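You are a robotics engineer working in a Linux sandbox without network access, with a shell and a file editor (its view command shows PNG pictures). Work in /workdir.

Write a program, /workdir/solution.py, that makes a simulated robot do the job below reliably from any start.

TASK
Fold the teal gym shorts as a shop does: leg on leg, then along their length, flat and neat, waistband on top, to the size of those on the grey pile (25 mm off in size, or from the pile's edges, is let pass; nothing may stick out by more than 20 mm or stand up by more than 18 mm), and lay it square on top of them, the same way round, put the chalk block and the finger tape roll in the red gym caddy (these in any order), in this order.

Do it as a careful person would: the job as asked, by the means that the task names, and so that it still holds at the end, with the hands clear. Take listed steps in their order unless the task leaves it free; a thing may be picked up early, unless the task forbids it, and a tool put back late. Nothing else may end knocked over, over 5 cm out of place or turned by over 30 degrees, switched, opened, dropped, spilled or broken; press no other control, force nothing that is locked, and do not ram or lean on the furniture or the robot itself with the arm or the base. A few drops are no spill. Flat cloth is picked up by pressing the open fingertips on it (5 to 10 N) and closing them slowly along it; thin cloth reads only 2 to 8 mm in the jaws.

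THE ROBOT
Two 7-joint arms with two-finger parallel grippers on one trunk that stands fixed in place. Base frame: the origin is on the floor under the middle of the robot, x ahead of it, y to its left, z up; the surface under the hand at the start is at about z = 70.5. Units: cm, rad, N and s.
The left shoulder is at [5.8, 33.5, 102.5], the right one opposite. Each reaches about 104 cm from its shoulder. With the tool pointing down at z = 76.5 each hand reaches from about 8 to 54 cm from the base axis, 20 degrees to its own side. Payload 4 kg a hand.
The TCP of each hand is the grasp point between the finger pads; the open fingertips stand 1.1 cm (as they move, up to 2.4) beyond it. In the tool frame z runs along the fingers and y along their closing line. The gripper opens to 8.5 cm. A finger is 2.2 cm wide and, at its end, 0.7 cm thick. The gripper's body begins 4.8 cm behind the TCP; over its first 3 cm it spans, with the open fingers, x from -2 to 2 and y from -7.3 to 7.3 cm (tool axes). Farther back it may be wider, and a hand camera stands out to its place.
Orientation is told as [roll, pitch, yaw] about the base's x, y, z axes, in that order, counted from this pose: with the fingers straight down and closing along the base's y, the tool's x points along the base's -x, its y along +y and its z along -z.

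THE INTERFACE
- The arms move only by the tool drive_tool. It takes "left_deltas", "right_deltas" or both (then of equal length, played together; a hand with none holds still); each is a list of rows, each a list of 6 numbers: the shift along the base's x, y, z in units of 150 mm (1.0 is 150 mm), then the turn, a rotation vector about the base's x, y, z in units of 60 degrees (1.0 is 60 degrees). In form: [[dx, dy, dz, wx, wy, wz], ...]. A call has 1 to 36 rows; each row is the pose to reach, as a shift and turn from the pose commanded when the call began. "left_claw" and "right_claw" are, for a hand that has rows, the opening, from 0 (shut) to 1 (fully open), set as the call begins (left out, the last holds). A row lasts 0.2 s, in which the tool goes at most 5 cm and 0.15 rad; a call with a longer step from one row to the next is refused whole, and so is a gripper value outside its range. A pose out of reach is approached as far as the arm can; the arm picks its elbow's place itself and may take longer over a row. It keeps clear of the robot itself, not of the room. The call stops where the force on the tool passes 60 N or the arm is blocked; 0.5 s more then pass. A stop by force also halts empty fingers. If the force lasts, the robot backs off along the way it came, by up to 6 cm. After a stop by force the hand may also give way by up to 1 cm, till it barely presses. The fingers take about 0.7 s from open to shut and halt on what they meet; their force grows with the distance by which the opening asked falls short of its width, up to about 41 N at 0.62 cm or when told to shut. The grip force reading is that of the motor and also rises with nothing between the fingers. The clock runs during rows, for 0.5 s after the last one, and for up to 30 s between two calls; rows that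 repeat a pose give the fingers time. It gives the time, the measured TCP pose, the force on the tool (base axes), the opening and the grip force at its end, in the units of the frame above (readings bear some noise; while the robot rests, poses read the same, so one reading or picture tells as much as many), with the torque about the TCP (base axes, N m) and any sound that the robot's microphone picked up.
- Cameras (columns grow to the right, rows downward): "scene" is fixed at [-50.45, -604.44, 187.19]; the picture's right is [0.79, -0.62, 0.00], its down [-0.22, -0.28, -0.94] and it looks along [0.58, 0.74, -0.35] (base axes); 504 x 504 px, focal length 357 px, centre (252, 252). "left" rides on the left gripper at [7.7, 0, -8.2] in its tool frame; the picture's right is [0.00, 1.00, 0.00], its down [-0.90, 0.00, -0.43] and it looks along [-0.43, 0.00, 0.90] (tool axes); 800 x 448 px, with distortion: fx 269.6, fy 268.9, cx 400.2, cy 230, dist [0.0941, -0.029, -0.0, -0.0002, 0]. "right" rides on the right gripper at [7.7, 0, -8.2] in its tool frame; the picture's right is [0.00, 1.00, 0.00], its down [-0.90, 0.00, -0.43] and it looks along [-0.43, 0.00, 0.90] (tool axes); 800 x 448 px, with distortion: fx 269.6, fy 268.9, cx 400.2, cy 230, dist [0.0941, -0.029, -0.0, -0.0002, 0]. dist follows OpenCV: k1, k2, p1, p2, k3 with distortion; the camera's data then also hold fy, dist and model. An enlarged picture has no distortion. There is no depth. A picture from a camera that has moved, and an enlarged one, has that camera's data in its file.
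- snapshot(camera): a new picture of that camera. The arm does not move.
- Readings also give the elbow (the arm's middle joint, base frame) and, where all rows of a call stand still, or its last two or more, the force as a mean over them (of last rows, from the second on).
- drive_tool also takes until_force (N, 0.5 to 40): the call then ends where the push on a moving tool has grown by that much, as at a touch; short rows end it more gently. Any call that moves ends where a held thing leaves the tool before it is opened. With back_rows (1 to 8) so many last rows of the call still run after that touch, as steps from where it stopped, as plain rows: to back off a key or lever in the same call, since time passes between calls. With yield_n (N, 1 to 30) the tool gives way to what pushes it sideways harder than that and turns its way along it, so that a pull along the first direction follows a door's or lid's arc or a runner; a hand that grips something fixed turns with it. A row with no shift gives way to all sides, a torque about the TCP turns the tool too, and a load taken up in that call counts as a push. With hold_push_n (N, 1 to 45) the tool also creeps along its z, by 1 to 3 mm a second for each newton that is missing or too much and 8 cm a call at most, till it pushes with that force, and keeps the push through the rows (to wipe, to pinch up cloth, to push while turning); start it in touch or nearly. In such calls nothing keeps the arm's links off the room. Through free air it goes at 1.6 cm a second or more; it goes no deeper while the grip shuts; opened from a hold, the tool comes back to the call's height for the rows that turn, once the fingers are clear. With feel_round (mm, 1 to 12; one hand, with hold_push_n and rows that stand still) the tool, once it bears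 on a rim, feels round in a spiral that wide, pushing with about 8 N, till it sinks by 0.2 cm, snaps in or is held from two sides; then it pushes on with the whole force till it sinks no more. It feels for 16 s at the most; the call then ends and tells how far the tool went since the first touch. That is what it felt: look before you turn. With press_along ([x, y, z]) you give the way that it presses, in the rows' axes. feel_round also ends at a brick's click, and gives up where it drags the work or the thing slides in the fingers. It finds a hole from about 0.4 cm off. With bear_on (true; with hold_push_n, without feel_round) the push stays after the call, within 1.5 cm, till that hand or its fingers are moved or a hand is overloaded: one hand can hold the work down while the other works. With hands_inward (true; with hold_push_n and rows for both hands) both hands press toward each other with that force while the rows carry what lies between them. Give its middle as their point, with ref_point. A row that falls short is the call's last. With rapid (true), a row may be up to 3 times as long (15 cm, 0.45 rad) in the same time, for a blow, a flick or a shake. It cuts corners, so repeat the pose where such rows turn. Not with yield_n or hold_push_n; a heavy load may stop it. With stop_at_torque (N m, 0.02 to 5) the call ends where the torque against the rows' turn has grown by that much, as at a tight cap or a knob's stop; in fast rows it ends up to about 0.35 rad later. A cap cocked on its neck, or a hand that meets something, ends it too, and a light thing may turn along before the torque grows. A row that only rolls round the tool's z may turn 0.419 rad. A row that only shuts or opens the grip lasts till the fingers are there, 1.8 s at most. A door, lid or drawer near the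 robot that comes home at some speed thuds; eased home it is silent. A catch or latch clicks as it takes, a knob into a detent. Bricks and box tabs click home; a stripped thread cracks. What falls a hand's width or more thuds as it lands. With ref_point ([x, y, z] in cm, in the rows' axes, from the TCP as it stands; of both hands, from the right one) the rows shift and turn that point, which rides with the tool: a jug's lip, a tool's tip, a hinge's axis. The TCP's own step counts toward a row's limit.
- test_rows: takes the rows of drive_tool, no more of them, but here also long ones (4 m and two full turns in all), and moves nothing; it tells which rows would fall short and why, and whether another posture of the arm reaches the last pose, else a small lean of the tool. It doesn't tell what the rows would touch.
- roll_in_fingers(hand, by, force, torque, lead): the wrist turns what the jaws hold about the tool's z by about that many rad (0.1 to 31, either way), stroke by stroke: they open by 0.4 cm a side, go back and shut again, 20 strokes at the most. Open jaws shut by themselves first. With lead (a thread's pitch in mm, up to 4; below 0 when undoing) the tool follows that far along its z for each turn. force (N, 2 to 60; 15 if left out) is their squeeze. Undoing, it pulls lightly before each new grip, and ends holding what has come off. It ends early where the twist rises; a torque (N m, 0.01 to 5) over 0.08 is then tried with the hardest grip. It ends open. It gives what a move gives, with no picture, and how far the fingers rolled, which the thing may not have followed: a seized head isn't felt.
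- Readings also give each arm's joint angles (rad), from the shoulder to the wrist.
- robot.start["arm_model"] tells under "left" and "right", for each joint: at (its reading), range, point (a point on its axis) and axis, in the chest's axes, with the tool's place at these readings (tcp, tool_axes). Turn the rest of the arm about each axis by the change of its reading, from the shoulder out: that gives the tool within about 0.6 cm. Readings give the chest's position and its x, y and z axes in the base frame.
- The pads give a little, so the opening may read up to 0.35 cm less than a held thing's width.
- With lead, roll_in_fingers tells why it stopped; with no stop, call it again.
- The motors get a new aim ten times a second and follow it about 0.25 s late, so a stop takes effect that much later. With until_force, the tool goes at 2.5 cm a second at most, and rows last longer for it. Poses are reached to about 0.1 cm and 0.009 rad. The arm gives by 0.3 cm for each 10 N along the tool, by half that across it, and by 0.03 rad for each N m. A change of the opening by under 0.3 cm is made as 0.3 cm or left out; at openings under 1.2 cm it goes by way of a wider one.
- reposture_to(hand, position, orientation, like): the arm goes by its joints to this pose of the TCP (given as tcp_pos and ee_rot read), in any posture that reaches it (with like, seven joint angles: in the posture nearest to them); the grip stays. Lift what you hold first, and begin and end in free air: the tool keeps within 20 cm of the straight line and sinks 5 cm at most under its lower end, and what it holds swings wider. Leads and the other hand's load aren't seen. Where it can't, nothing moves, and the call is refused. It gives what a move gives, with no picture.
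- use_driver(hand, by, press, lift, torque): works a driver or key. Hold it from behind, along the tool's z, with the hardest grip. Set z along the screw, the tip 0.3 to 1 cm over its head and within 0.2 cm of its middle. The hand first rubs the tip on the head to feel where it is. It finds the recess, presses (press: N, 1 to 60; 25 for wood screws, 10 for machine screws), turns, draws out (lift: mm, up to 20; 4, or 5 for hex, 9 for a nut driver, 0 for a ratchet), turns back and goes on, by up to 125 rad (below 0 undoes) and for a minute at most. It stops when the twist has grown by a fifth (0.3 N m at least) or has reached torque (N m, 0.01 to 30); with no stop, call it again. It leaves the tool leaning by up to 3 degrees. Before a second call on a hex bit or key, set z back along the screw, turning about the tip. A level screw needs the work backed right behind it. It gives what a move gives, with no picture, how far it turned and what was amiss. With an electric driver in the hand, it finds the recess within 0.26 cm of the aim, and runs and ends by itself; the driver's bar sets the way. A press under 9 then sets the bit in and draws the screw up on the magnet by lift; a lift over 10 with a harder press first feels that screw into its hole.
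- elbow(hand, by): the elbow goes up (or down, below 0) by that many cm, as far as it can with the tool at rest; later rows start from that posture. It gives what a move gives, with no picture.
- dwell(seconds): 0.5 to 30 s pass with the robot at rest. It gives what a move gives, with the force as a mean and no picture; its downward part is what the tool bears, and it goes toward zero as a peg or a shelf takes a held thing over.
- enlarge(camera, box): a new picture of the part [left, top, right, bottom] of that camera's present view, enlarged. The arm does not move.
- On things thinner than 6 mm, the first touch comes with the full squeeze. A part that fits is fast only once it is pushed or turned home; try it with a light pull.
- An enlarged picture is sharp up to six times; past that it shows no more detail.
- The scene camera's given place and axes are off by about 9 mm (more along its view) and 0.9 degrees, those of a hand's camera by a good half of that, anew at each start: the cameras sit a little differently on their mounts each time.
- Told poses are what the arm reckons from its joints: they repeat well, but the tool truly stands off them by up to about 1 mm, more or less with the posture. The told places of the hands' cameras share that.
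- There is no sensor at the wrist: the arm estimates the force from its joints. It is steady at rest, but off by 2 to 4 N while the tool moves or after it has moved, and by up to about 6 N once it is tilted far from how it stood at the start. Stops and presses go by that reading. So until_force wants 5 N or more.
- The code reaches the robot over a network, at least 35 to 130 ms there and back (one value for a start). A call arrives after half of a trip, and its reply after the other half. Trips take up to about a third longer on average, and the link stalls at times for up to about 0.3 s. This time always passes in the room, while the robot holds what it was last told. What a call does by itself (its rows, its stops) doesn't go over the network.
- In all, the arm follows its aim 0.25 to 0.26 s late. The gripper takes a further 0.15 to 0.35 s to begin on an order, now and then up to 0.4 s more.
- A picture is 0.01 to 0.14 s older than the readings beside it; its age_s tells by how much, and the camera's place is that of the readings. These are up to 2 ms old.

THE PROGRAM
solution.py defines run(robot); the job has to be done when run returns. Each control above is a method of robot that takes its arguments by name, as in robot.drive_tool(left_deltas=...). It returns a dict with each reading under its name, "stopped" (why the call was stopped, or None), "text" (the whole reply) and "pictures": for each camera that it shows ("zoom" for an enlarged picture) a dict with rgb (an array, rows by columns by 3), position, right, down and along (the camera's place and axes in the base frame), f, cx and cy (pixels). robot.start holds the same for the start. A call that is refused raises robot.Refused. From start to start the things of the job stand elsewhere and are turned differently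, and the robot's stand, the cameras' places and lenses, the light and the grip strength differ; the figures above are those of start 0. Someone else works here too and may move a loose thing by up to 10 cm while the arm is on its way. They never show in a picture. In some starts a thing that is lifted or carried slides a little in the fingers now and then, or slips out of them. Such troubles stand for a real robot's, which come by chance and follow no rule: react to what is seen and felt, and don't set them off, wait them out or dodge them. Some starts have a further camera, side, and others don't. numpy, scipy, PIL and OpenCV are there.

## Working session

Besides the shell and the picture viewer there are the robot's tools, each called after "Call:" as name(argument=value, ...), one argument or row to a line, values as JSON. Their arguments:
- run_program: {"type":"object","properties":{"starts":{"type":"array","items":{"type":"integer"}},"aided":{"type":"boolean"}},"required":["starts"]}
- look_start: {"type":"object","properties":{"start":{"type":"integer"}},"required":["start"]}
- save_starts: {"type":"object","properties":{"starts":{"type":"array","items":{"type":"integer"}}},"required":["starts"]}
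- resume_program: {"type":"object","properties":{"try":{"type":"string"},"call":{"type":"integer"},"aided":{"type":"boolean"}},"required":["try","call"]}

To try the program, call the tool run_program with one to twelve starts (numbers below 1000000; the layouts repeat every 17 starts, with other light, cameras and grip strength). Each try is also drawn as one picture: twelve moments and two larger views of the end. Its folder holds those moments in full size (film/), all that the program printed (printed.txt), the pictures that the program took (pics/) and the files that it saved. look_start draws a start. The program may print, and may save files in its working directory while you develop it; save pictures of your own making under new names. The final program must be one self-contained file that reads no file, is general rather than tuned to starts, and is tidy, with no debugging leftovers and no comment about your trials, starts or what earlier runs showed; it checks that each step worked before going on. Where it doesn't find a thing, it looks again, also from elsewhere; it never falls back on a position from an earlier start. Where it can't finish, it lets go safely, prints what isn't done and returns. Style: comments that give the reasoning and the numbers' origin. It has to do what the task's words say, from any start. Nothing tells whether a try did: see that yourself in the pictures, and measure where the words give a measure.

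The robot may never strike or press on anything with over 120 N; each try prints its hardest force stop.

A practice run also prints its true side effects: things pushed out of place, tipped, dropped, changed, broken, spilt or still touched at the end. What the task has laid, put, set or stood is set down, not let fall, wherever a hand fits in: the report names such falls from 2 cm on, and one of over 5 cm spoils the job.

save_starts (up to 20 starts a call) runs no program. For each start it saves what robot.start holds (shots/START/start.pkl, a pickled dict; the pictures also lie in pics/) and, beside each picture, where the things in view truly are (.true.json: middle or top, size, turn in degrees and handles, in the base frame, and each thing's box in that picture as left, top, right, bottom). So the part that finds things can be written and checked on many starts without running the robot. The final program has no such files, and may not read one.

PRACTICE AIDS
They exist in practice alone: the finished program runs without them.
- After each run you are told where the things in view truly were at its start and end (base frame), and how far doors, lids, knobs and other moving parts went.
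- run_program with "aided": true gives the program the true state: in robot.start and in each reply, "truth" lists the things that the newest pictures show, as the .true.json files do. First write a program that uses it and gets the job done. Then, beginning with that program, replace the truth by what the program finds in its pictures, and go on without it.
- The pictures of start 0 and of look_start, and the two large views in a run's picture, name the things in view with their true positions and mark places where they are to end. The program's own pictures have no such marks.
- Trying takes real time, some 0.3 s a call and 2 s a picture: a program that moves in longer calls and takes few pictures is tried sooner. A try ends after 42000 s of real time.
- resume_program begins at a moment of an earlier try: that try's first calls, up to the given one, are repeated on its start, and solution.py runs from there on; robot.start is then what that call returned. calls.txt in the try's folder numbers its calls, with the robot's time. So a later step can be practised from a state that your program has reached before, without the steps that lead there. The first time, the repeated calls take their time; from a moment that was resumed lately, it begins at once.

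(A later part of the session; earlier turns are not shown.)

View /workdir/tmp/a.png

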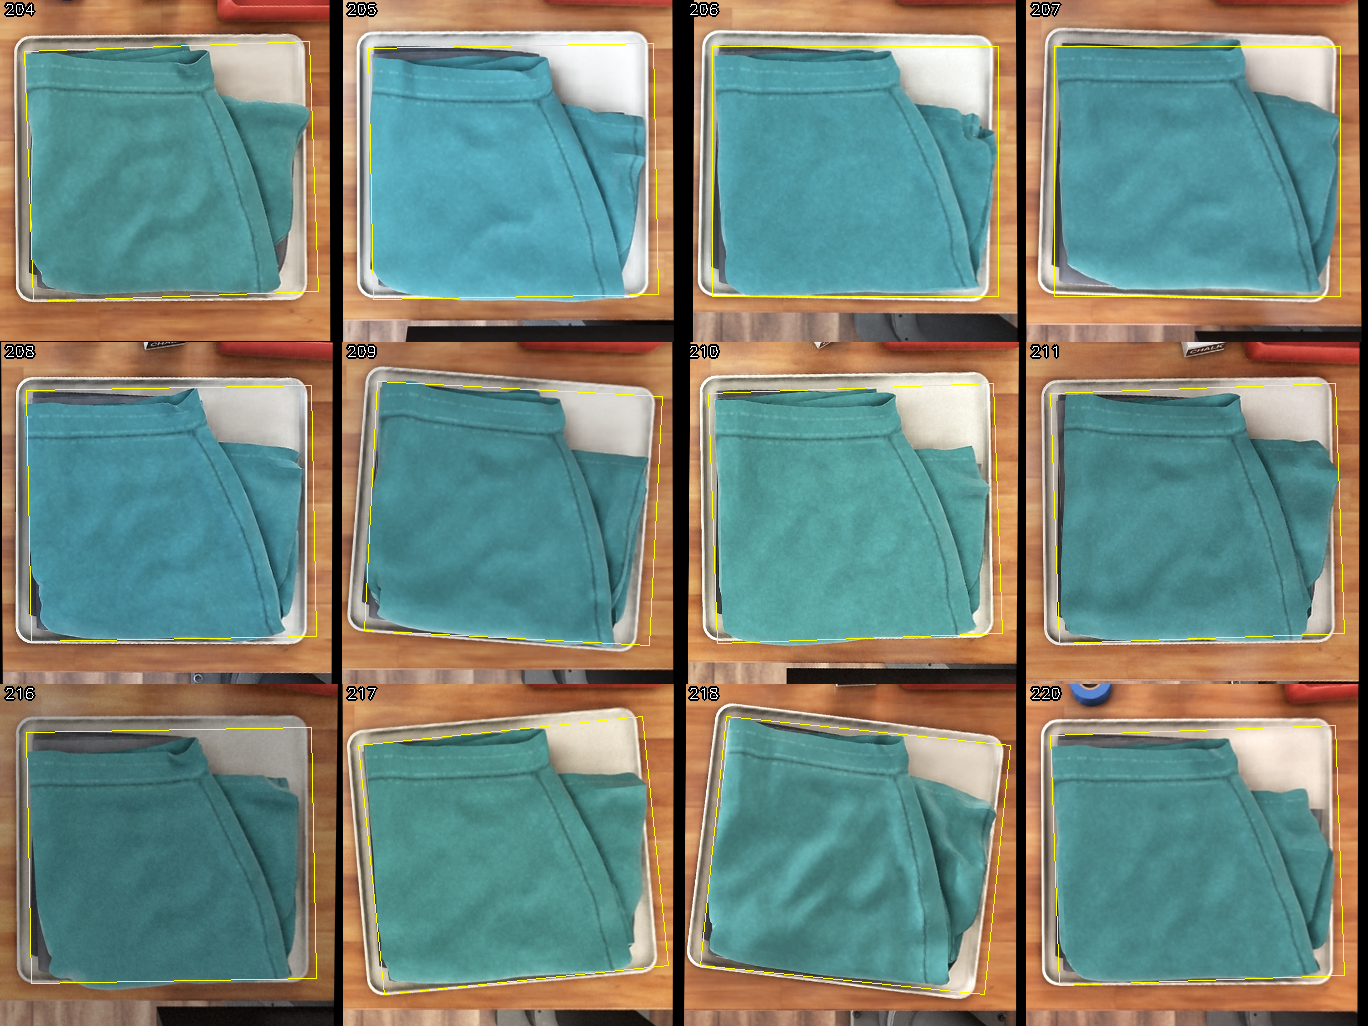

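View /workdir/tmp/b.png

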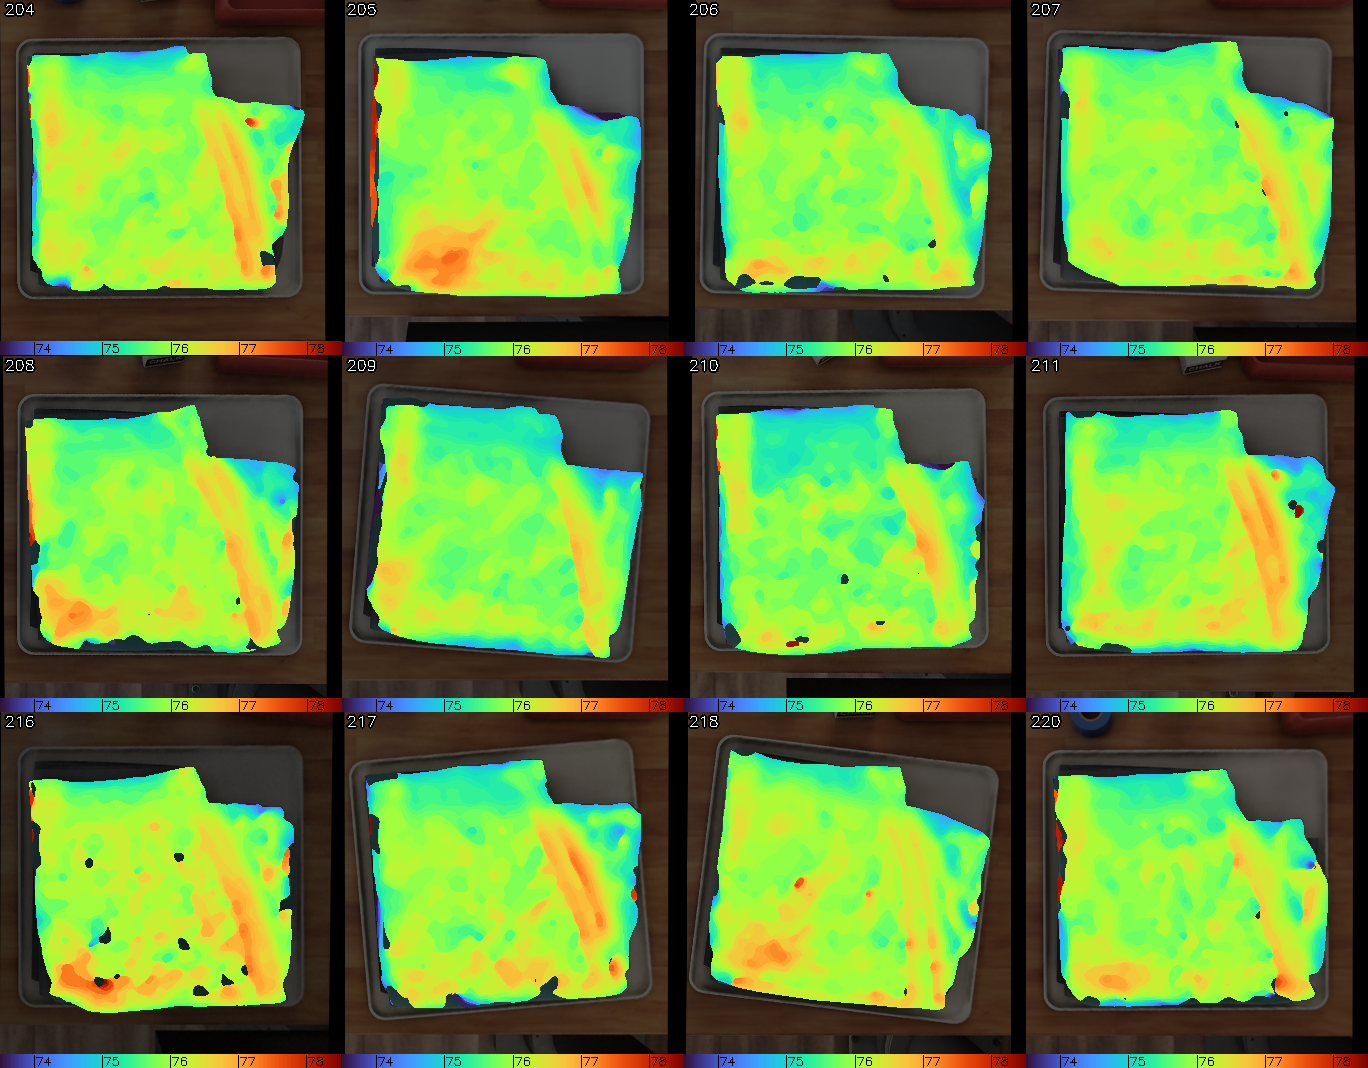

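View /workdir/tmp/c.png

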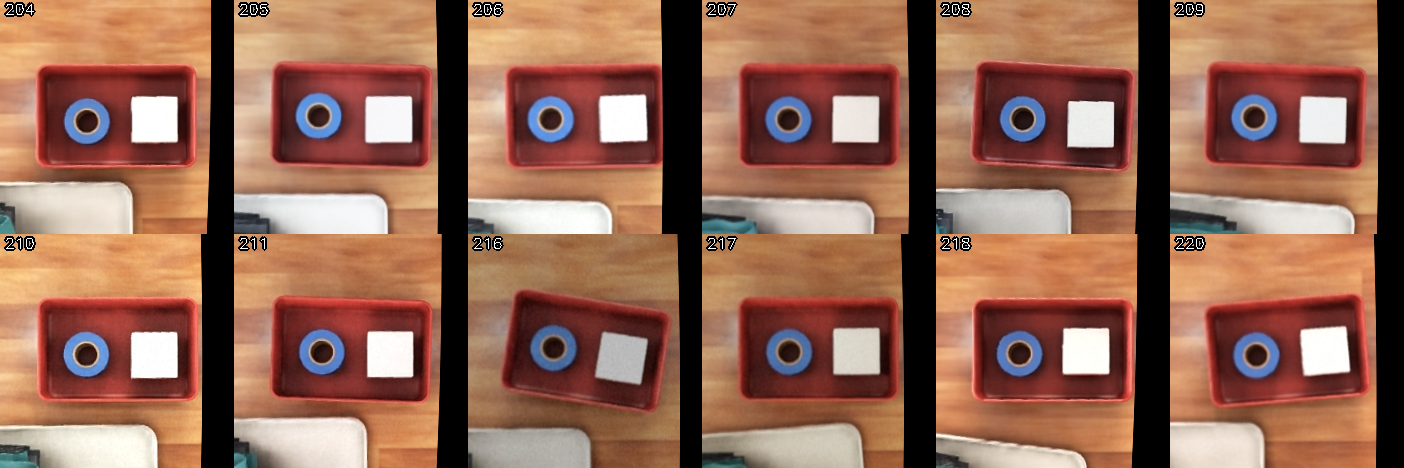

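```bash
cd /workdir; cat runs/033_start210/printed.txt; grep -n -i "left the\|stopp" runs/033_start210/calls.txt | head; ls runs/033_start210/pics | tail -60 | grep png; sed -n 185,250p runs/033_start210/calls.txt | cut -c1-200
```

```text
Trying again: an arm was stopped on its way (stopped in row 3 (left hand): the held thing left the tool; the commanded pose is now the measured one)
Trying again: an arm was stopped on its way (stopped in row 3 (left hand): the held thing left the tool; the commanded pose is now the measured one)
Trying again: an arm was stopped on its way (stopped in row 3 (left hand): the held thing left the tool; the commanded pose is now the measured one)
The job is done.
193_left.png
195_left.png
202_right.png
203_left.png
204_left.png
206_left.png
208_left.png
215_right.png
216_left.png
217_left.png
219_left.png
221_left.png
228_right.png
229_left.png
230_left.png
232_left.png
234_left.png
238_right.png
241_right.png
246_right.png
247_left.png
249_right.png
250_left.png
251_left.png
253_left.png
255_left.png
260_right.png
262_right.png
267_right.png
268_left.png
185 310.9 s drive_tool
186 310.9 s snapshot
187 313.5 s drive_tool
188 313.6 s snapshot
189 317.0 s drive_tool
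190 318.9 s drive_tool
191 320.0 s drive_tool
192 321.0 s drive_tool
193 323.1 s drive_tool
194 323.1 s snapshot
195 323.3 s snapshot
196 323.9 s snapshot
197 326.0 s drive_tool
198 326.0 s snapshot
199 328.7 s drive_tool
200 328.7 s snapshot
201 332.2 s drive_tool
202 334.1 s drive_tool
203 335.2 s drive_tool
204 335.2 s snapshot
205 337.5 s drive_tool
206 337.5 s snapshot
207 341.1 s drive_tool
208 342.2 s drive_tool
209 343.6 s drive_tool
210 345.7 s drive_tool
211 345.8 s snapshot
212 345.9 s snapshot
213 347.4 s drive_tool
214 347.4 s snapshot
215 347.6 s snapshot
216 347.8 s snapshot
217 350.4 s drive_tool
218 350.4 s snapshot
219 352.2 s drive_tool
220 352.3 s snapshot
221 355.7 s drive_tool
222 357.6 s drive_tool
223 358.7 s drive_tool
224 358.8 s snapshot
225 361.3 s drive_tool
226 361.4 s snapshot
227 364.9 s drive_tool
228 366.1 s drive_tool
229 367.4 s drive_tool
230 369.4 s drive_tool
231 369.4 s snapshot
232 369.5 s snapshot
```

```bash
cd /workdir; sed -n 1,420p solution.py
```

```text
"""Fold the teal shorts onto the grey pile, then put the chalk and the tape in the caddy.

The heap is lifted by one corner of its waist, the other hand takes the second corner in the air, and
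the shorts are drawn out flat on the table. Lifted by their middle line they fall leg on leg; lifted
again across their length they fall in two and are laid on the pile, waistband on top. There they are
tugged to the pile's width and pressed flat.

Units: cm, rad, N. A pose is [x, y, z, yaw, lean_x, lean_y], where the lean is the angle by which the
fingers point away from straight down. At yaw 0 the jaws close along y and the camera, which sits on
the robot's side of the hand, faces away from the robot.
"""
import itertools
from collections import namedtuple

import cv2
import numpy as np
from scipy import ndimage
from scipy.optimize import least_squares
from scipy.spatial.transform import Rotation

PI = np.pi

# The robot, from its description.
HANDS = ("left", "right")
SIDE = {"left": 1, "right": -1}
SHOULDER = {hand: np.array([5.8, 33.5 * SIDE[hand], 102.5]) for hand in HANDS}
OPEN = 8.5                          # the jaws' widest opening
WRIST = 31.0                        # from the TCP back to the wrist, by the arm model
REACH = (33.0, 69.0)                # shoulder to wrist, with the elbow neither shut nor straight
WORK_AREA = (10, 100, -60, 80)      # x from, x to, y from, y to: all that the hands can reach
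TABLE = 70.5

# The things' own sizes. Where they stand is found in the pictures.
PILE_TOP = TABLE + 3.6              # the tray's floor and two folded shorts of 1.6 each
PILE_SIZE = np.array([27.3, 30.4])
TRAY_SIZE = np.array([32.0, 35.0])
CADDY_FLOOR, CADDY_RIM = TABLE + 0.4, TABLE + 4.5
CADDY_SIZE = np.array([11.0, 17.0])
CHALK_HEIGHT, TAPE_HEIGHT = 3.0, 2.5
THING_WIDTH = 5.0                   # of the chalk and of the tape roll
WAIST = 34.5                        # the waistband laid flat (35.5), less what the jaws hold
LENGTH = 46.0                       # from the waist's edge to the hems; the crotch is at 28

# The folding.
HANG_Z = 129.0                      # the shorts hang about 60 cm deep from a corner
HANG_LEAN = 0.5                     # enough to reach that height; more would hide the waist behind the fingers
LEG_PINCH = 34.0                    # below the waist: low enough to keep the hems from drooping
NOSE = 2.4                          # what the jaws hold of a fold, beyond their tips' line
FOLD_LINE = 25.6                    # below the waist: the grey shorts' length (27), less the fold's roundness

# What the task lets pass.
SIZE_LIMIT, STICK_OUT_LIMIT, STAND_UP_LIMIT = 2.5, 2.0, 1.8


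class Failed(Exception):
    """A step could not be done."""


# ---------------------------------------------------------------------------------------- geometry

def unit(angle):
    return np.array([np.cos(angle), np.sin(angle)])


def bearing(vector):
    return np.arctan2(vector[1], vector[0])


def length(vector):
    return np.linalg.norm(vector, axis=-1)


def nearest_turn(angle, wanted, period):
    """The angle plus whole periods that lies nearest to the wanted one."""
    return angle + period * np.round((wanted - angle) / period)


def rotation(pose):
    return Rotation.from_rotvec([pose[5], -pose[4], 0]) * Rotation.from_rotvec([0, 0, pose[3]])


def finger_axis(lean):
    angle = length(lean)
    return np.array([*(np.asarray(lean) * np.sinc(angle / PI)), -np.cos(angle)])


def least_lean(hand, point, along=None):
    """The smallest lean, along the given line or the arm's own, that brings a point into easy reach."""
    point = np.asarray(point, float)
    along = (point - SHOULDER[hand])[:2] if along is None else np.asarray(along, float)
    along = along / length(along)

    def cost(angle):
        span = length(point - WRIST * finger_axis(along * angle) - SHOULDER[hand])
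        return max(REACH[0] - span, span - REACH[1], 0) + abs(angle)

    return along * min(np.arange(-40, 41) * 0.02, key=cost)


def tcp_pose(hand, point, yaw, lean=None):
    """The pose that puts the TCP at the point, with no more lean than it takes unless one is given."""
    lean = least_lean(hand, point) if lean is None else lean
    return np.array([*point, yaw, *lean], float)


def tip_length(opening):
    """How far the fingertips stand beyond the TCP: 2.4 shut, 1.1 open, on the arc of their linkage."""
    return 2.4 - 1.3 * (opening / OPEN) ** 3


def tip_pose(hand, point, yaw, lean=None, opening=0.0):
    """The pose that puts the middle between the fingertips at the point."""
    point = np.asarray(point, float)
    lean = least_lean(hand, point + [0, 0, tip_length(opening)]) if lean is None else lean
    return tcp_pose(hand, point - finger_axis(lean) * tip_length(opening), yaw, lean)


def shifted(pose, dx=0.0, dy=0.0, dz=0.0):
    return pose + [dx, dy, dz, 0, 0, 0]


class View:
    """A picture with its camera; mount is the camera's own shift and turn off its told place."""

    def __init__(self, picture, mount):
        self.picture = picture
        self.rgb = np.ascontiguousarray(picture["rgb"])
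        told = np.array([picture["right"], picture["down"], picture["along"]], float).T
        self.axes = told @ Rotation.from_rotvec(mount[3:]).as_matrix()
        self.place = np.asarray(picture["position"], float) + told @ mount[:3]
        self.focal = np.array([picture["f"], picture.get("fy", picture["f"])])
        self.centre = np.array([picture["cx"], picture["cy"]])
        dist = picture.get("dist")
        self.k1, self.k2 = (0.0, 0.0) if dist is None else dist[:2]

    def spread(self, flat):
        """The lens's radial factor; its tangential part is under a tenth of a pixel."""
        r2 = np.minimum((flat ** 2).sum(-1, keepdims=True), 3.2)
        return 1 + self.k1 * r2 + self.k2 * r2 ** 2

    def pixels(self, points):
        local = (np.asarray(points, float) - self.place) @ self.axes
        flat = local[..., :2] / np.maximum(local[..., 2:], 1e-3)
        return np.clip(self.centre + self.focal * flat * self.spread(flat), -1e4, 1e4)

    def rays(self, pixels):
        flat = bent = (np.asarray(pixels, float) - self.centre) / self.focal
        for _ in range(6):
            flat = bent / self.spread(flat)
        return np.concatenate([flat, np.ones_like(flat[..., :1])], -1) @ self.axes.T

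    def on_level(self, pixels, z):
        rays = self.rays(pixels)
        return self.place[:2] + rays[..., :2] * (z - self.place[2]) / rays[..., 2:]


class Plan:
    """A view redrawn from straight above, true to scale for whatever lies at height z."""

    def __init__(self, view, z, area=WORK_AREA, scale=5):
        self.view, self.z, self.scale = view, z, scale
        self.corner = np.array([area[1], area[3]], float)
        rows, cols = int((area[1] - area[0]) * scale), int((area[3] - area[2]) * scale)
        self.xy = self.place(np.dstack(np.meshgrid(np.arange(cols), np.arange(rows))))
        source = view.pixels(np.dstack([self.xy, np.full((rows, cols), z)])).astype(np.float32)
        self.rgb = cv2.remap(view.rgb, source, None, cv2.INTER_LINEAR)
        self.seen = ((source >= 0) & (source <= np.array(view.rgb.shape[1::-1]) - 1)).all(-1)

    def place(self, pixels):
        return self.corner - np.asarray(pixels, float)[..., ::-1] / self.scale

    def covers(self, mask, xy):
        cell = np.round((self.corner - xy) * self.scale).astype(int)
        cell = np.clip(cell, 0, np.array(mask.shape) - 1)
        return mask[cell[..., 0], cell[..., 1]]

    def outlines(self, mask):
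        """(area, outline) of each patch of the mask, the largest first."""
        found = cv2.findContours(mask.astype(np.uint8), cv2.RETR_EXTERNAL, cv2.CHAIN_APPROX_NONE)[0]
        patches = [(cv2.contourArea(c) / self.scale ** 2, self.place(c[:, 0])) for c in found]
        return sorted(patches, key=lambda patch: -patch[0])


def around(xy, reach):
    return xy[0] - reach, xy[0] + reach, xy[1] - reach, xy[1] + reach


class Box:
    """A rectangle on the table; `ahead` is its axis that lies nearest to +x, `left` the other one."""

    def __init__(self, points, turn=None):
        self.points = points = np.asarray(points, np.float32)
        if turn is None:
            turn = nearest_turn(np.radians(cv2.minAreaRect(points)[2]), 0, PI / 2)
        self.turn, self.ahead, self.left = turn, unit(turn), unit(turn + PI / 2)
        axes = np.array([self.ahead, self.left])
        low, high = (points @ axes.T).min(0), (points @ axes.T).max(0)
        self.centre, self.size = (low + high) / 2 @ axes, high - low

    def at(self, ahead, left):
        return self.centre + self.ahead * ahead + self.left * left

    def offset(self, xy):
        """(ahead, left) of a point from the centre."""
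        return (xy - self.centre) @ np.array([self.ahead, self.left]).T

    def outside(self, xy):
        """How far points lie outside the rectangle; below 0 for those inside."""
        return (np.abs(self.offset(xy)) - self.size / 2).max(-1)

    def top_face(self, size, view):
        """Trims a solid's silhouette to its top: the walls show only on the sides that face the camera."""
        towards = self.offset(view.place[:2])
        excess = np.maximum(self.size - size, 0) * np.sign(towards) * (np.abs(towards) > self.size / 2)
        self.centre = self.at(*(-excess / 2))
        return self


# -------------------------------------------------------------------------------------------- arms

class Arms:
    """Moves both hands through poses and keeps their latest readings."""

    def __init__(self, robot):
        self.robot = robot
        self.readings = dict(robot.start)
        self.mount = {hand: np.zeros(6) for hand in HANDS}
        # The last joint tells which whole turn of the yaw the wrist is wound to.
        self.pose = {hand: self.read_pose(hand, SIDE[hand] * (PI - self.joints(hand)[6])) for hand in HANDS}

    def joints(self, hand):
        return self.readings[hand + "_joint angles"]

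    def opening(self, hand):
        return self.readings[hand + "_grip_width"]

    def holds_cloth(self, hand):
        """Empty jaws read 0; one layer reads 0.15 cm and a ridge of eight about 1."""
        return 0.1 <= self.opening(hand) < 2

    def tips(self, hand):
        pose = self.pose[hand]
        return pose[:3] + finger_axis(pose[4:]) * tip_length(self.opening(hand))

    def read_pose(self, hand, about_yaw):
        turn = Rotation.from_euler("xyz", self.readings[hand + "_ee_rot"])
        axis = turn.apply([0, 0, -1])
        lean = unit(bearing(axis)) * np.arctan2(length(axis[:2]), -axis[2])
        yaw = (rotation([0, 0, 0, 0, *lean]).inv() * turn).as_rotvec()[2]
        return np.array([*self.readings[hand + "_tcp_pos"], nearest_turn(yaw, about_yaw, 2 * PI), *lean])

    def play(self, paths, jaws, **options):
        """Drives the rows, 36 to a call. Returns why they were stopped, or None."""
        for first in range(0, len(next(iter(paths.values()))), 36):
            call = {hand + "_claw": float(np.clip(width / OPEN, 0, 1)) for hand, width in jaws.items()}
            rows = {hand: path[first:first + 36] for hand, path in paths.items()}
            for hand, poses in rows.items():
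                now = self.pose[hand]
                back = rotation(now).inv()
                call[hand + "_deltas"] = [
                    np.r_[(pose - now)[:3] / 15, (rotation(pose) * back).as_rotvec() / (PI / 3)].tolist()
                    for pose in poses]
            reply = self.robot.drive_tool(**call, **options)
            self.readings.update(reply)
            for hand, poses in rows.items():
                self.pose[hand] = self.read_pose(hand, (self.pose[hand][3] + poses[-1][3]) / 2)
            if reply["stopped"]:
                return reply["stopped"]
            if any(length((self.pose[hand] - poses[-1])[:3]) > 6 for hand, poses in rows.items()):
                return None if "hold_push_n" in options else "out of reach"
            jaws = {}
        return None

    def move(self, *waypoints, step=4.5, rest=0, jaws=None, **options):
        """Goes in straight lines through the waypoints, each a dict of poses by hand."""
        at = {hand: self.pose[hand] for point in waypoints for hand in point}
        paths = {hand: [] for hand in at}
        for point in waypoints:
            ways = {hand: point.get(hand, at[hand]) - at[hand] for hand in at}
            # A row may go 5 cm and turn 0.15 rad.
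            rows = max(max(length(way[:3]) / step, (abs(way[3]) + length(way[4:])) / 0.14, 1)
                       for way in ways.values())
            rows = int(np.ceil(rows))
            for hand, way in ways.items():
                paths[hand] += [at[hand] + way * (row + 1) / rows for row in range(rows)]
                at[hand] = paths[hand][-1]
        return self.play({hand: path + path[-1:] * rest for hand, path in paths.items()}, jaws or {}, **options)

    def go(self, *waypoints, **options):
        """A move through free air, which has to arrive."""
        stopped = self.move(*waypoints, **options)
        if stopped:
            raise Failed("an arm was stopped on its way (%s)" % stopped)

    def raised(self, dz, hands=HANDS):
        return {hand: shifted(self.pose[hand], dz=dz) for hand in hands}

    def rise(self, z, hands=HANDS):
        """Takes empty hands up to z if they are lower. Cloth may cling for a moment and end the first call."""
        poses = {hand: shifted(self.pose[hand], dz=z - self.pose[hand][2]) for hand in hands if self.pose[hand][2] < z}
        if poses and self.move(poses, step=3):
            self.go(poses, step=3)

    def set_jaws(self, jaws, rows=1, **options):
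        self.play({hand: [self.pose[hand]] * rows for hand in jaws}, jaws, **options)

    def unwind(self, hand, swing=1.5):
        """Takes an arm back to its plain posture if its joints have wandered or its elbow has swung so far."""
        joints, pose = self.joints(hand), self.pose[hand]
        if abs(joints[0]) < 1.7 and abs(joints[2]) < swing and joints[1] > -0.2:
            return
        outward = bearing(pose[:3] - SHOULDER[hand])
        last = nearest_turn(PI + SIDE[hand] * (outward - pose[3]), 0, 2 * PI)
        plain = [-SIDE[hand] * outward, 0.45, 0, 1.5, 0, 1.2, np.clip(last, -3, 3)]
        try:
            self.readings.update(self.robot.reposture_to(
                hand=hand, position=self.readings[hand + "_tcp_pos"],
                orientation=self.readings[hand + "_ee_rot"], like=[float(angle) for angle in plain]))
        except self.robot.Refused:
            return
        self.pose[hand] = self.read_pose(hand, pose[3])

    def look(self, hand):
        return View(self.robot.snapshot(camera=hand)["pictures"][hand], self.mount[hand])

    def look_closer(self, hand, view, area, z):
        """An enlarged picture of that part of the table in the hand's present view."""
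        pixels = view.pixels([[x, y, z] for x in area[:2] for y in area[2:]])
        size = np.array(view.rgb.shape[1::-1])
        low = np.clip(pixels.min(0), 0, size - 40)
        high = np.clip(pixels.max(0), low + 39, size - 1)
        reply = self.robot.enlarge(camera=hand, box=[int(edge) for edge in (*low, *high)])
        return View(reply["pictures"]["zoom"], self.mount[hand])


# ------------------------------------------------------------------------------------------ seeing

def channels(rgb, blur=0.8):
    return np.moveaxis(cv2.GaussianBlur(rgb.astype(np.float32), (0, 0), blur), -1, 0)


def hue_and_saturation(rgb):
    """Hue in degrees from -180 to 180, with red at 0, and saturation from 0 to 1."""
    hsv = cv2.cvtColor(cv2.GaussianBlur(rgb.astype(np.float32), (0, 0), 0.8), cv2.COLOR_RGB2HSV)
    return (hsv[..., 0] + 180) % 360 - 180, hsv[..., 1]


def is_wood(rgb):
    hue, saturation = hue_and_saturation(rgb)
    return (hue > 10) & (hue < 50) & (saturation > 0.25)


def is_teal(rgb):
    """Green and blue both well over red, which holds from the lit faces down into the folds."""
    red, green, blue = channels(rgb)
    return (green > 1.15 * red + 6) & (blue > 1.1 * red + 4) & (green > 0.78 * blue)


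def grain_matches(one, other, half=18, search=22):
    """Pixels in two plans' views that show the same spots of the table's grain."""
    greys = []
    for plan in (one, other):
        grey = np.log(plan.rgb.astype(np.float32).sum(-1) + 30)
        greys.append(cv2.GaussianBlur(grey, (0, 0), 1.0) - cv2.GaussianBlur(grey, (0, 0), 6.0))
    wide = half + search
    bare = ndimage.uniform_filter((is_wood(one.rgb) & is_wood(other.rgb)).astype(np.float32), 2 * wide) > 0.97
    found = []
    for row, col in itertools.product(*(range(wide, size - wide, half) for size in bare.shape)):
        if not bare[row, col]:
            continue
        score = cv2.matchTemplate(greys[1][row - wide:row + wide + 1, col - wide:col + wide + 1],
                                  greys[0][row - half:row + half + 1, col - half:col + half + 1],
                                  cv2.TM_CCOEFF_NORMED)
        _, best, _, (u, v) = cv2.minMaxLoc(score)
        if best < 0.65 or not (0 < u < 2 * search and 0 < v < 2 * search):
            continue
        before, after = score[[v, v - 1], [u - 1, u]], score[[v, v + 1], [u + 1, u]]
        peak = np.array([u, v]) - search + (after - before) / (2 * (2 * best - before - after) + 1e-6)
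        found.append([[col, row], [col, row] + peak])
    found = np.reshape(found, (-1, 2, 2))
    return [plan.view.pixels(np.c_[plan.place(found[:, k]), np.full(len(found), TABLE)])
            for k, plan in enumerate((one, other))]


def camera_mount(views):
    """The shift and turn of a hand camera that make its views agree on where the table's grain lies."""
    plans = [Plan(view, TABLE) for view in views]
    pairs = [(one.view.picture, other.view.picture, *grain_matches(one, other))
             for one, other in itertools.combinations(plans, 2)]
    likely = np.array([0.4] * 3 + [0.008] * 3)      # the mounts are told to about 5 mm and half a degree

    def misfit(guess):
        mount = guess * likely
        gaps = [View(one, mount).on_level(here, TABLE) - View(other, mount).on_level(there, TABLE)
                for one, other, here, there in pairs]
        return np.r_[np.concatenate(gaps).ravel() / 0.15, guess]     # a match is good to about 1.5 mm

    return least_squares(misfit, np.zeros(6), loss="soft_l1").x * likely


def steadiest(boxes):
    """Of one thing's boxes, found at rising thresholds, the one that changes least with the threshold."""
    if len(boxes) < 3:
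        return None
    change = [length(after.size - before.size) for before, after in zip(boxes, boxes[2:])]
    return boxes[1 + int(np.argmin(change))]


def find_pile(view):
    """The grey pile: a patch of a folded garment's size that is bluer than the tray, in light or shade."""
    plan = Plan(view, PILE_TOP - 0.5)
    red, green, blue = channels(plan.rgb, 1.2)
    blueness = (blue + 5) / (red + 5) * (green < 1.25 * red) * (red < 245)     # a blown-out tray has no hue
    boxes = []
    for limit in np.arange(0.8, 1.35, 0.01):
        for area, outline in plan.outlines(ndimage.binary_opening(blueness > limit, iterations=3)):
            box = Box(outline)
            if np.abs(box.size - PILE_SIZE).max() < 2 and area > 0.75 * box.size.prod():
                boxes.append(box)
                break
```

```bash
cd /workdir; sed -n 420,820p solution.py
```

```text
                break
    return steadiest(boxes)


def find_caddy(view, area):
    """The rim of the caddy: a red rectangle, of which a hand may hide a part."""
    plan = Plan(view, CADDY_RIM, area)
    hue, saturation = hue_and_saturation(plan.rgb)
    boxes = []
    for limit in range(-2, 16):
        mask = ndimage.binary_opening((hue > -25) & (hue < limit) & (saturation > 0.3), iterations=2)
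        for area, outline in plan.outlines(mask):
            box = Box(outline)
            size = CADDY_SIZE if box.size[0] < box.size[1] else CADDY_SIZE[::-1]
            if area > 0.5 * box.size.prod() and (box.size > size - 1).all() and (box.size < size + 3.5).all():
                boxes.append(box.top_face(size, view))
                break
    return steadiest(boxes)


def find_chalk(view, area, narrowest):
    """The top of the chalk: a white square with a crisp edge, which glare on the table lacks."""
    plan = Plan(view, TABLE + CHALK_HEIGHT, area, scale=10)
    whiteness = channels(plan.rgb).min(0)
    boxes = []
    for limit in range(110, 252, 5):
        for patch, outline in plan.outlines(ndimage.binary_opening(whiteness > limit, iterations=3)):
            box = Box(outline)
            if box.size.min() > narrowest and 4.2 < box.size.max() < 7.2 and patch > 0.85 * box.size.prod():
                boxes.append(box.top_face(THING_WIDTH, view))
                break
    return steadiest(boxes)


def is_blue(rgb):
    red, green, blue = channels(rgb)
    return (blue > 1.35 * red + 8) & (blue > 1.2 * green)


def find_tape(view, area, narrowest):
    """The top of the tape roll: a blue disc."""
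    plan = Plan(view, TABLE + TAPE_HEIGHT, area, scale=10)
    for patch, outline in plan.outlines(ndimage.binary_closing(is_blue(plan.rgb), iterations=2)):
        box = Box(outline)
        if box.size.min() > narrowest and 4.2 < box.size.max() < 7.5 and patch > 0.6 * box.size.prod():
            return box.top_face(THING_WIDTH, view)
    return None


class Cloth:
    """The teal shorts' silhouette, as if it lay at height z."""

    def __init__(self, view, z, area=WORK_AREA, scale=5, is_cloth=is_teal):
        self.plan = Plan(view, z, area, scale)
        labels, count = ndimage.label(is_cloth(self.plan.rgb))
        if not count:
            raise Failed("the teal shorts are not in sight")
        self.mask = ndimage.binary_fill_holes(labels == 1 + np.argmax(np.bincount(labels.ravel())[1:]))
        self.area, self.outline = self.plan.outlines(self.mask)[0]
        self.points = self.plan.xy[self.mask]
        self.centre = self.points.mean(0)
        self.cut_off = (ndimage.binary_dilation(self.mask, iterations=2) & ~self.plan.seen).any()

    def covers(self, xy):
        return self.plan.covers(self.mask, xy)

    def corners(self, radius=2.0):
        """(tip, inward direction) of the outline's corners, the sharpest first."""
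        size = int(radius * self.plan.scale)
        disc = np.argwhere(length(np.moveaxis(np.mgrid[-size:size + 1, -size:size + 1], 0, -1)) <= size) - size
        disc = disc / self.plan.scale
        covered = self.covers(self.outline[:, None] + disc)
        openness = covered.mean(1)       # 0.25 at a right angle, 0.5 along an edge
        sharpest = openness <= ndimage.minimum_filter1d(openness, 2 * size + 1, mode="wrap")
        found = []
        for k in sorted(np.flatnonzero(sharpest & (openness < 0.42)), key=lambda k: openness[k]):
            if all(length(self.outline[k] - tip) > radius for tip, _ in found):
                found.append((self.outline[k], unit(bearing(disc[covered[k]].mean(0)))))
        return found

    def span(self, origin, along, reach=40):
        """How far the silhouette runs along a line through the origin: (from, to), or None if it misses."""
        steps = np.arange(-reach, reach, 0.1)
        steps = steps[self.covers(origin + steps[:, None] * along)]
        return (steps[0], steps[-1]) if len(steps) else None


def hanging_corner(view, tips, facing, grey):
    """Where the free corner hangs of a waist that the fingertips hold by the other one, or None.

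    The stiff waistband stands out from the hanging cloth like a fin, on the side that the jaws' camera
    faces, so from above its end is the farthest point of the silhouette there. It hangs a waist's width
    from the fingers, which gives its height.
    """
    def is_pale_teal(rgb):
        """Seen edge-on, the cloth is nearly white: only an eighth greener than this camera shows grey."""
        red, green, blue = channels(rgb)
        return (green > max(1.06 * grey[1] / grey[0], 1) * red + 3) & (np.abs(blue - green) < 0.2 * green)

    level = tips[2] - np.sqrt(WAIST ** 2 - 13 ** 2)
    points = Cloth(view, level, around(tips, 24), 8, is_pale_teal).points - tips[:2]
    points = points[points @ unit(facing) > 0.2 * length(points)]
    if not len(points) or not 7 < length(points).max() < 21:
        return None
    farthest = points[np.argmax(length(points))]
    loop = points[(length(points) > length(farthest) - 3) & (length(points - farthest) < 5.5)]
    box = Box(loop, bearing(loop.mean(0)))
    end = box.at(box.size[0] / 2 - 0.5, 0)
    return np.array([*(tips[:2] + end), tips[2] - np.sqrt(WAIST ** 2 - end @ end)])


class Spread:
    """Measures of the shorts where they lie open, with the waist away from the robot."""

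    def __init__(self, cloth):
        self.cloth = cloth
        # The sides flare by about 15 degrees, so the waist's corners stand out most along these diagonals.
        self.corners = {hand: cloth.outline[np.argmax(cloth.outline @ [1, 0.75 * SIDE[hand]])] for hand in HANDS}
        across = self.corners["left"] - self.corners["right"]
        self.width = length(across)
        self.turn = bearing(across) - PI / 2
        self.ahead, self.left = unit(self.turn), unit(self.turn + PI / 2)
        middle = self.corners["right"] + across / 2
        self.waist = middle + self.ahead * (cloth.span(middle, self.ahead) or (0, 0))[1]
        self.length = -((cloth.outline - self.waist) @ self.ahead).min()

    def shows_waist(self):
        return abs(self.width - WAIST) < 3.5 and abs(self.turn) < 0.3

    def is_open(self):
        """Flat, the shorts cover 2100 cm2; a pleat takes a little of that, a leg folded over a quarter."""
        return (self.shows_waist() and self.cloth.area > 1650 and abs(self.length - LENGTH) < 4
                and self.inseams() is not None)

    def inseams(self):
        """(place, gap) where one pinch takes the inner edges of both legs, well below the crotch."""
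        for below in np.arange(LEG_PINCH, 24, -0.5):
            origin = self.waist - self.ahead * below
            middle = origin + self.left * np.mean(self.cloth.span(origin, self.left) or 0)
            line = middle + np.arange(-9, 9, 0.1)[:, None] * self.left
            bare = line[~self.cloth.covers(line)]
            if len(bare) <= 35:
                return (bare.mean(0) if len(bare) else middle), len(bare) * 0.1
        return None


class Halved:
    """Measures of the shorts where they lie leg on leg, with the fold on the left."""

    def __init__(self, cloth):
        self.cloth = cloth
        rows = cloth.outline[:, 0].max() - np.arange(4, 30)
        edge = [(cloth.span(np.array([x, cloth.centre[1]]), unit(PI / 2)) or (0, 0))[1] for x in rows]
        slope, y0 = np.polyfit(rows, cloth.centre[1] + np.array(edge), 1)
        self.box = Box(cloth.outline, np.arctan(slope))
        self.turn, self.ahead, self.left = self.box.turn, self.box.ahead, self.box.left
        on_fold = np.array([rows[0], y0 + slope * rows[0]])
        self.origin = on_fold + self.ahead * np.percentile((cloth.outline - on_fold) @ self.ahead, 98)

    def is_halved(self):
        return (900 < self.cloth.area < 1350 and abs(self.box.size[0] - LENGTH) < 5 and 24 < self.box.size[1] < 33
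                and abs(self.turn) < 0.3)

    def is_neat(self):
        """Half the shorts cover 1100 cm2, and a corner that is tucked under takes 60 or more of it."""
        return self.cloth.area > 1030 and self.box.size[1] < 31

    def at(self, below, inward):
        """The point so far below the waist's edge and so far in from the fold."""
        return self.origin - self.ahead * below - self.left * inward


def find_bumps(views, area):
    """(height, xy) of the places where the folded shorts stand highest over their flat top, highest first.

    Redrawn at the right height, all views show a spot's weave in the same place; so the height of each
    spot is the one at which they agree best.
    """
    def weave(view, z):
        grey = np.log(Plan(view, z, area, scale=8).rgb.astype(np.float32).sum(-1) + 30)
        detail = cv2.GaussianBlur(grey, (0, 0), 2) - cv2.GaussianBlur(grey, (0, 0), 6)
        return detail / np.sqrt(cv2.GaussianBlur(detail ** 2, (0, 0), 6) + 1e-7)

    levels = PILE_TOP + np.arange(0, 6, 0.2)
    agreement = []
    for z in levels:
        pairs = itertools.combinations([weave(view, z) for view in views], 2)
        agreement.append(cv2.GaussianBlur(sum(one * other for one, other in pairs), (0, 0), 10))
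    height = ndimage.median_filter(levels[np.argmax(agreement, axis=0)], 9)
    # At the outline the views see past the edge differently, so its last 1.5 cm are left out.
    cloth = Cloth(views[0], PILE_TOP + 1.5, area, scale=8)
    inside = ndimage.binary_erosion(cloth.mask, iterations=12)
    height, places = height[inside] - np.median(height[inside]), cloth.plan.xy[inside]
    bumps = []
    while len(bumps) < 4 and len(height):
        peak = places[np.argmax(height)]
        near = length(places - peak) < 4
        top = np.percentile(height[near], 90)
        bumps.append((top, places[near & (height >= top)].mean(0)))
        height, places = height[~near], places[~near]
    return sorted(bumps, key=lambda bump: -bump[0])


# ----------------------------------------------------------------------------------------- the job

Thing = namedtuple("Thing", "name find is_round slot")
CHALK = Thing("chalk block", find_chalk, False, -1)
TAPE = Thing("tape roll", find_tape, True, 1)


class Job:
    def __init__(self, robot):
        self.robot = robot
        self.arms = Arms(robot)
        self.pile = self.caddy = None
        self.lane = None            # y of the middle of the free strip of table
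        self.grey = None            # the pile's colour in the right camera

    # -- looking

    def over(self, hand, xy, z, yaw):
        """The pose at height z whose camera, 7.7 cm beside the fingers, is straight above xy."""
        return tcp_pose(hand, [*(np.asarray(xy) + 7.7 * unit(yaw)), z], yaw)

    def search(self, hand, find, xy, z, yaw, name):
        """Looks from above xy, then from places around it, which also shifts the glare on the table."""
        for dx, dy, dz in ((0, 0, 0), (-5, -8, 4), (-5, 8, 4), (3, -3, 0), (-10, 0, 6)):
            pose = self.over(hand, np.add(xy, (dx, dy)), min(z + dz, 120), yaw)
            if length(pose - self.arms.pose[hand]) > 0.5:
                self.arms.go({hand: pose}, rest=1)
            found = find(self.arms.look(hand))
            if found is not None:
                return found
        raise Failed("the %s could not be found" % name)

    def survey(self):
        """Finds how the hand cameras sit on their mounts, then the pile, the caddy and the free strip."""
        arms = self.arms
        views = {hand: [View(self.robot.start["pictures"][hand], arms.mount[hand])] for hand in HANDS}
        # Three heights and three turns tell a camera's tilt from its shift.
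        for left, right in ((([48, 38, 105], 1.5 * PI), ([46, -14, 105], -PI)),
                            (([52, 30, 112], PI), ([50, -22, 112], -PI / 2)),
                            (([48, 28, 118], PI / 2), ([44, -12, 119], 0))):
            arms.go({"left": tcp_pose("left", *left), "right": tcp_pose("right", *right)},
                    rest=1, jaws={hand: OPEN for hand in HANDS})
            for hand in HANDS:
                arms.unwind(hand)
                views[hand].append(arms.look(hand))
        for hand in HANDS:
            arms.mount[hand] = camera_mount(views[hand])
        # From its last pose the left camera takes in the whole of its side of the table.
        above = np.array([48, 20.3])
        self.pile = self.search("left", find_pile, above, 118, PI / 2, "grey pile")
        self.caddy = self.search("left", lambda view: find_caddy(view, around(self.pile.centre, 45)),
                                 above, 118, PI / 2, "red caddy")
        sample = Plan(views["right"][-1], PILE_TOP, around(self.pile.at(-4, -7), 4))
        self.grey = np.median(sample.rgb, axis=(0, 1))
        # The open shorts are 56 cm wide beside the tray and 48 cm beside the caddy.
        self.lane = min(self.pile.centre[1] - TRAY_SIZE[1] / 2 - 29.5, self.caddy.centre[1] - CADDY_SIZE[1] / 2 - 26)

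    def beside_pile(self):
        """From above this point the left camera, facing right, sees the whole pile with the arm at ease."""
        return np.array([max(self.pile.centre[0], 42), self.pile.centre[1] + 8])

    def view_lane(self):
        """The shorts as they lie in the free strip, seen by the right hand with the left one aside."""
        arms = self.arms
        # This lean sets the camera upright, so that it takes in the whole strip.
        eye = tcp_pose("right", [52, self.lane - 6, 119], -PI / 2, (0, 0.3))
        aside = self.over("left", self.beside_pile(), 110, np.clip(arms.pose["left"][3], PI, 1.5 * PI))
        arms.rise(TABLE + 14)
        arms.go({"left": aside, "right": eye}, rest=1)
        arms.set_jaws({hand: OPEN for hand in HANDS})
        for hand in HANDS:
            arms.unwind(hand)
        return Cloth(arms.look("right"), TABLE + 1.5)

    def view_pile(self):
        """The outline of the folded shorts, as (ahead, left) from the middle of the pile."""
        arms = self.arms
        arms.rise(PILE_TOP + 12)
        arms.go({"left": self.over("left", self.beside_pile(), 110, 1.5 * PI),
                 "right": tcp_pose("right", [45, self.lane, 105], -PI / 2)}, rest=1)
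        arms.set_jaws({hand: OPEN for hand in HANDS})
        return self.pile.offset(Cloth(arms.look("left"), PILE_TOP + 1, around(self.pile.centre, 35), scale=8).outline)

    def view_bumps(self):
        """The bumps of the folded shorts, from three views 10 cm apart."""
        arms, area, views = self.arms, around(self.pile.centre, 18), []
        arms.rise(PILE_TOP + 12)
        for offset in ((3, 10), (10, 2), (0, 0)):
            eye = self.over("left", self.beside_pile() + offset, 110, 1.5 * PI)
            arms.go({"left": eye}, rest=1, jaws={"left": OPEN})
            views.insert(0, arms.look_closer("left", arms.look("left"), area, PILE_TOP + 2))
        return find_bumps(views, area)

    # -- handling cloth

    def pinch(self, spots, z=TABLE):
        """Presses the open fingertips on the cloth and shuts them; spots: hand -> (xy, yaw, opening, lean)."""
        arms = self.arms
        down = {hand: tip_pose(hand, [*xy, z + 1.0], yaw, lean, opening)
                for hand, (xy, yaw, opening, lean) in spots.items()}
        jaws = {hand: spot[2] for hand, spot in spots.items()}
        arms.go({hand: shifted(pose, dz=7) for hand, pose in down.items()}, jaws=jaws)
        arms.move(down, step=0.5, until_force=10)
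        press = dict(hold_push_n=8, press_along=[0, 0, -1])     # flat cloth wants 5 to 10 N
        arms.set_jaws(jaws, rows=5, **press)
        arms.set_jaws({hand: 0 for hand in spots}, rows=2, **press)
        self.check_hold(spots)

    def check_hold(self, hands):
        for hand in hands:
            if not self.arms.holds_cloth(hand):
                raise Failed("the %s hand does not hold the shorts" % hand)

    def draw_taut(self, most):
        """Moves the hands apart until the cloth pulls back. Returns their span, and whether it did pull."""
        arms = self.arms
        apart = arms.tips("left") - arms.tips("right")
        apart *= most / 2 / length(apart)
        pulled = arms.move({hand: shifted(arms.pose[hand], *(SIDE[hand] * apart)) for hand in HANDS},
                           step=0.5, until_force=6)
        self.check_hold(HANDS)
        return length(arms.tips("left") - arms.tips("right")), bool(pulled)

    def waist_at(self, x, z, span):
        """Both hands so far apart across the free strip, their fingers leaning toward each other."""
        poses = {}
        for hand in HANDS:
            point = np.array([x, self.lane + SIDE[hand] * span / 2, z])
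            lean = least_lean(hand, point + [0, 0, 2.4]) * [1, 0.5 if hand == "left" else 1] + [0, -0.2 * SIDE[hand]]
            poses[hand] = tip_pose(hand, point, SIDE[hand] * PI / 2, lean)
        return poses

    def draw_out(self, span):
        """Draws what hangs from the hands out along the free strip, lower end first, and lets go."""
        # The hems must land on the table, whose edge is just before the tray.
        far = np.clip(self.pile.centre[0] + 28.5, 74, 77.5)
        # Going forward as fast as they sink, the hands lay the cloth down without dragging it.
        self.arms.go(*(self.waist_at(far - back, z, span)
                       for back, z in ((48, 118), (24, 95), (3, 75), (0, TABLE + 1.5))), step=3.5)
        self.arms.set_jaws({hand: 4 for hand in HANDS})

    def set_down(self):
        """Frees the hands of the shorts. Returns whether they hung from a hand and were drawn out by it."""
        arms = self.arms
        holding = [hand for hand in HANDS if arms.holds_cloth(hand) and arms.tips(hand)[2] > TABLE + 10]
        if not holding:
            arms.set_jaws({hand: 4 for hand in HANDS})
            arms.rise(PILE_TOP + 12)
            return False
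        other = "left" if "right" in holding else "right"
        arms.set_jaws({other: 4})
        arms.move({other: shifted(arms.pose[other], dy=10 * SIDE[other])})
        arms.go(self.waist_at(36, 120, 29))
        self.draw_out(29)
        return True

    # -- spreading the shorts

    def find_corner(self, far):
        """A free corner at the cloth's far or near end: (tip, inward bearing, side of the waist's edge)."""
        arms = self.arms

        def find_shorts(view):
            return Cloth(view, TABLE + 3) if is_teal(view.rgb).sum() > 1500 else None

        cloth = self.search("right", find_shorts, (36.3, -12), 119, 0, "teal shorts")
        # Far out the hand has to lean, and only a camera that faces sideways still sees what is under it.
        outward, side, yaw = (unit(-0.65), -1, -PI / 2) if far else (unit(PI), 1, 0)
        tip = cloth.outline[np.argmax(cloth.outline @ outward)]
        for _ in range(4):
            # From close above, corners on the table show true; look until the corner has stayed put.
            arms.go({"right": self.over("right", tip - 2 * unit(yaw), 94, yaw)}, rest=1, jaws={"right": OPEN})
            cloth = Cloth(arms.look("right"), TABLE + 1, scale=8)
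            foremost = (cloth.outline @ outward).max()
            free = [(xy, inward) for xy, inward in cloth.corners()
                    if xy @ outward > foremost - 5 and inward @ outward < -0.3]
            seen, tip = tip, free[0][0] if free else cloth.outline[np.argmax(cloth.outline @ outward)]
            if free and length(tip - seen) < 1:
                return tip, bearing(free[0][1]), side
        raise Failed("no corner of the shorts lies free")

    def hang_pose(self, y, facing):
        """The right hand so high that the hems barely touch the table, its camera facing that way."""
        return tip_pose("right", [42, y, HANG_Z], facing - PI, HANG_LEAN * unit(facing))

    def lift_by_corner(self, far):
        """The right hand takes a corner of the shorts and lets them hang from it."""
        arms = self.arms
        tip, inward, side = self.find_corner(far)
        # Jaws that close nearly along the corner's middle line take the side seam itself, and a small
        # opening keeps the inner finger off the folds behind the tip.
        spot = tip + 0.95 * unit(inward) + 0.15 * unit(inward + side * PI / 2)
        yaw = min(nearest_turn(inward - side * 1.3, -2.3, 2 * PI), 0.15)
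        arms.go({"right": tcp_pose("right", [*spot, 90], yaw)})
        self.pinch({"right": (spot, yaw, 4.2, None)})
        top = self.hang_pose(np.clip(spot[1] + 4, -16, -3), 1.2)
        ready = tcp_pose("left", [46, top[1] + 38, top[2] - 26], PI / 2, (0, -1.0))
        arms.go(arms.raised(14, ["right"]),
```

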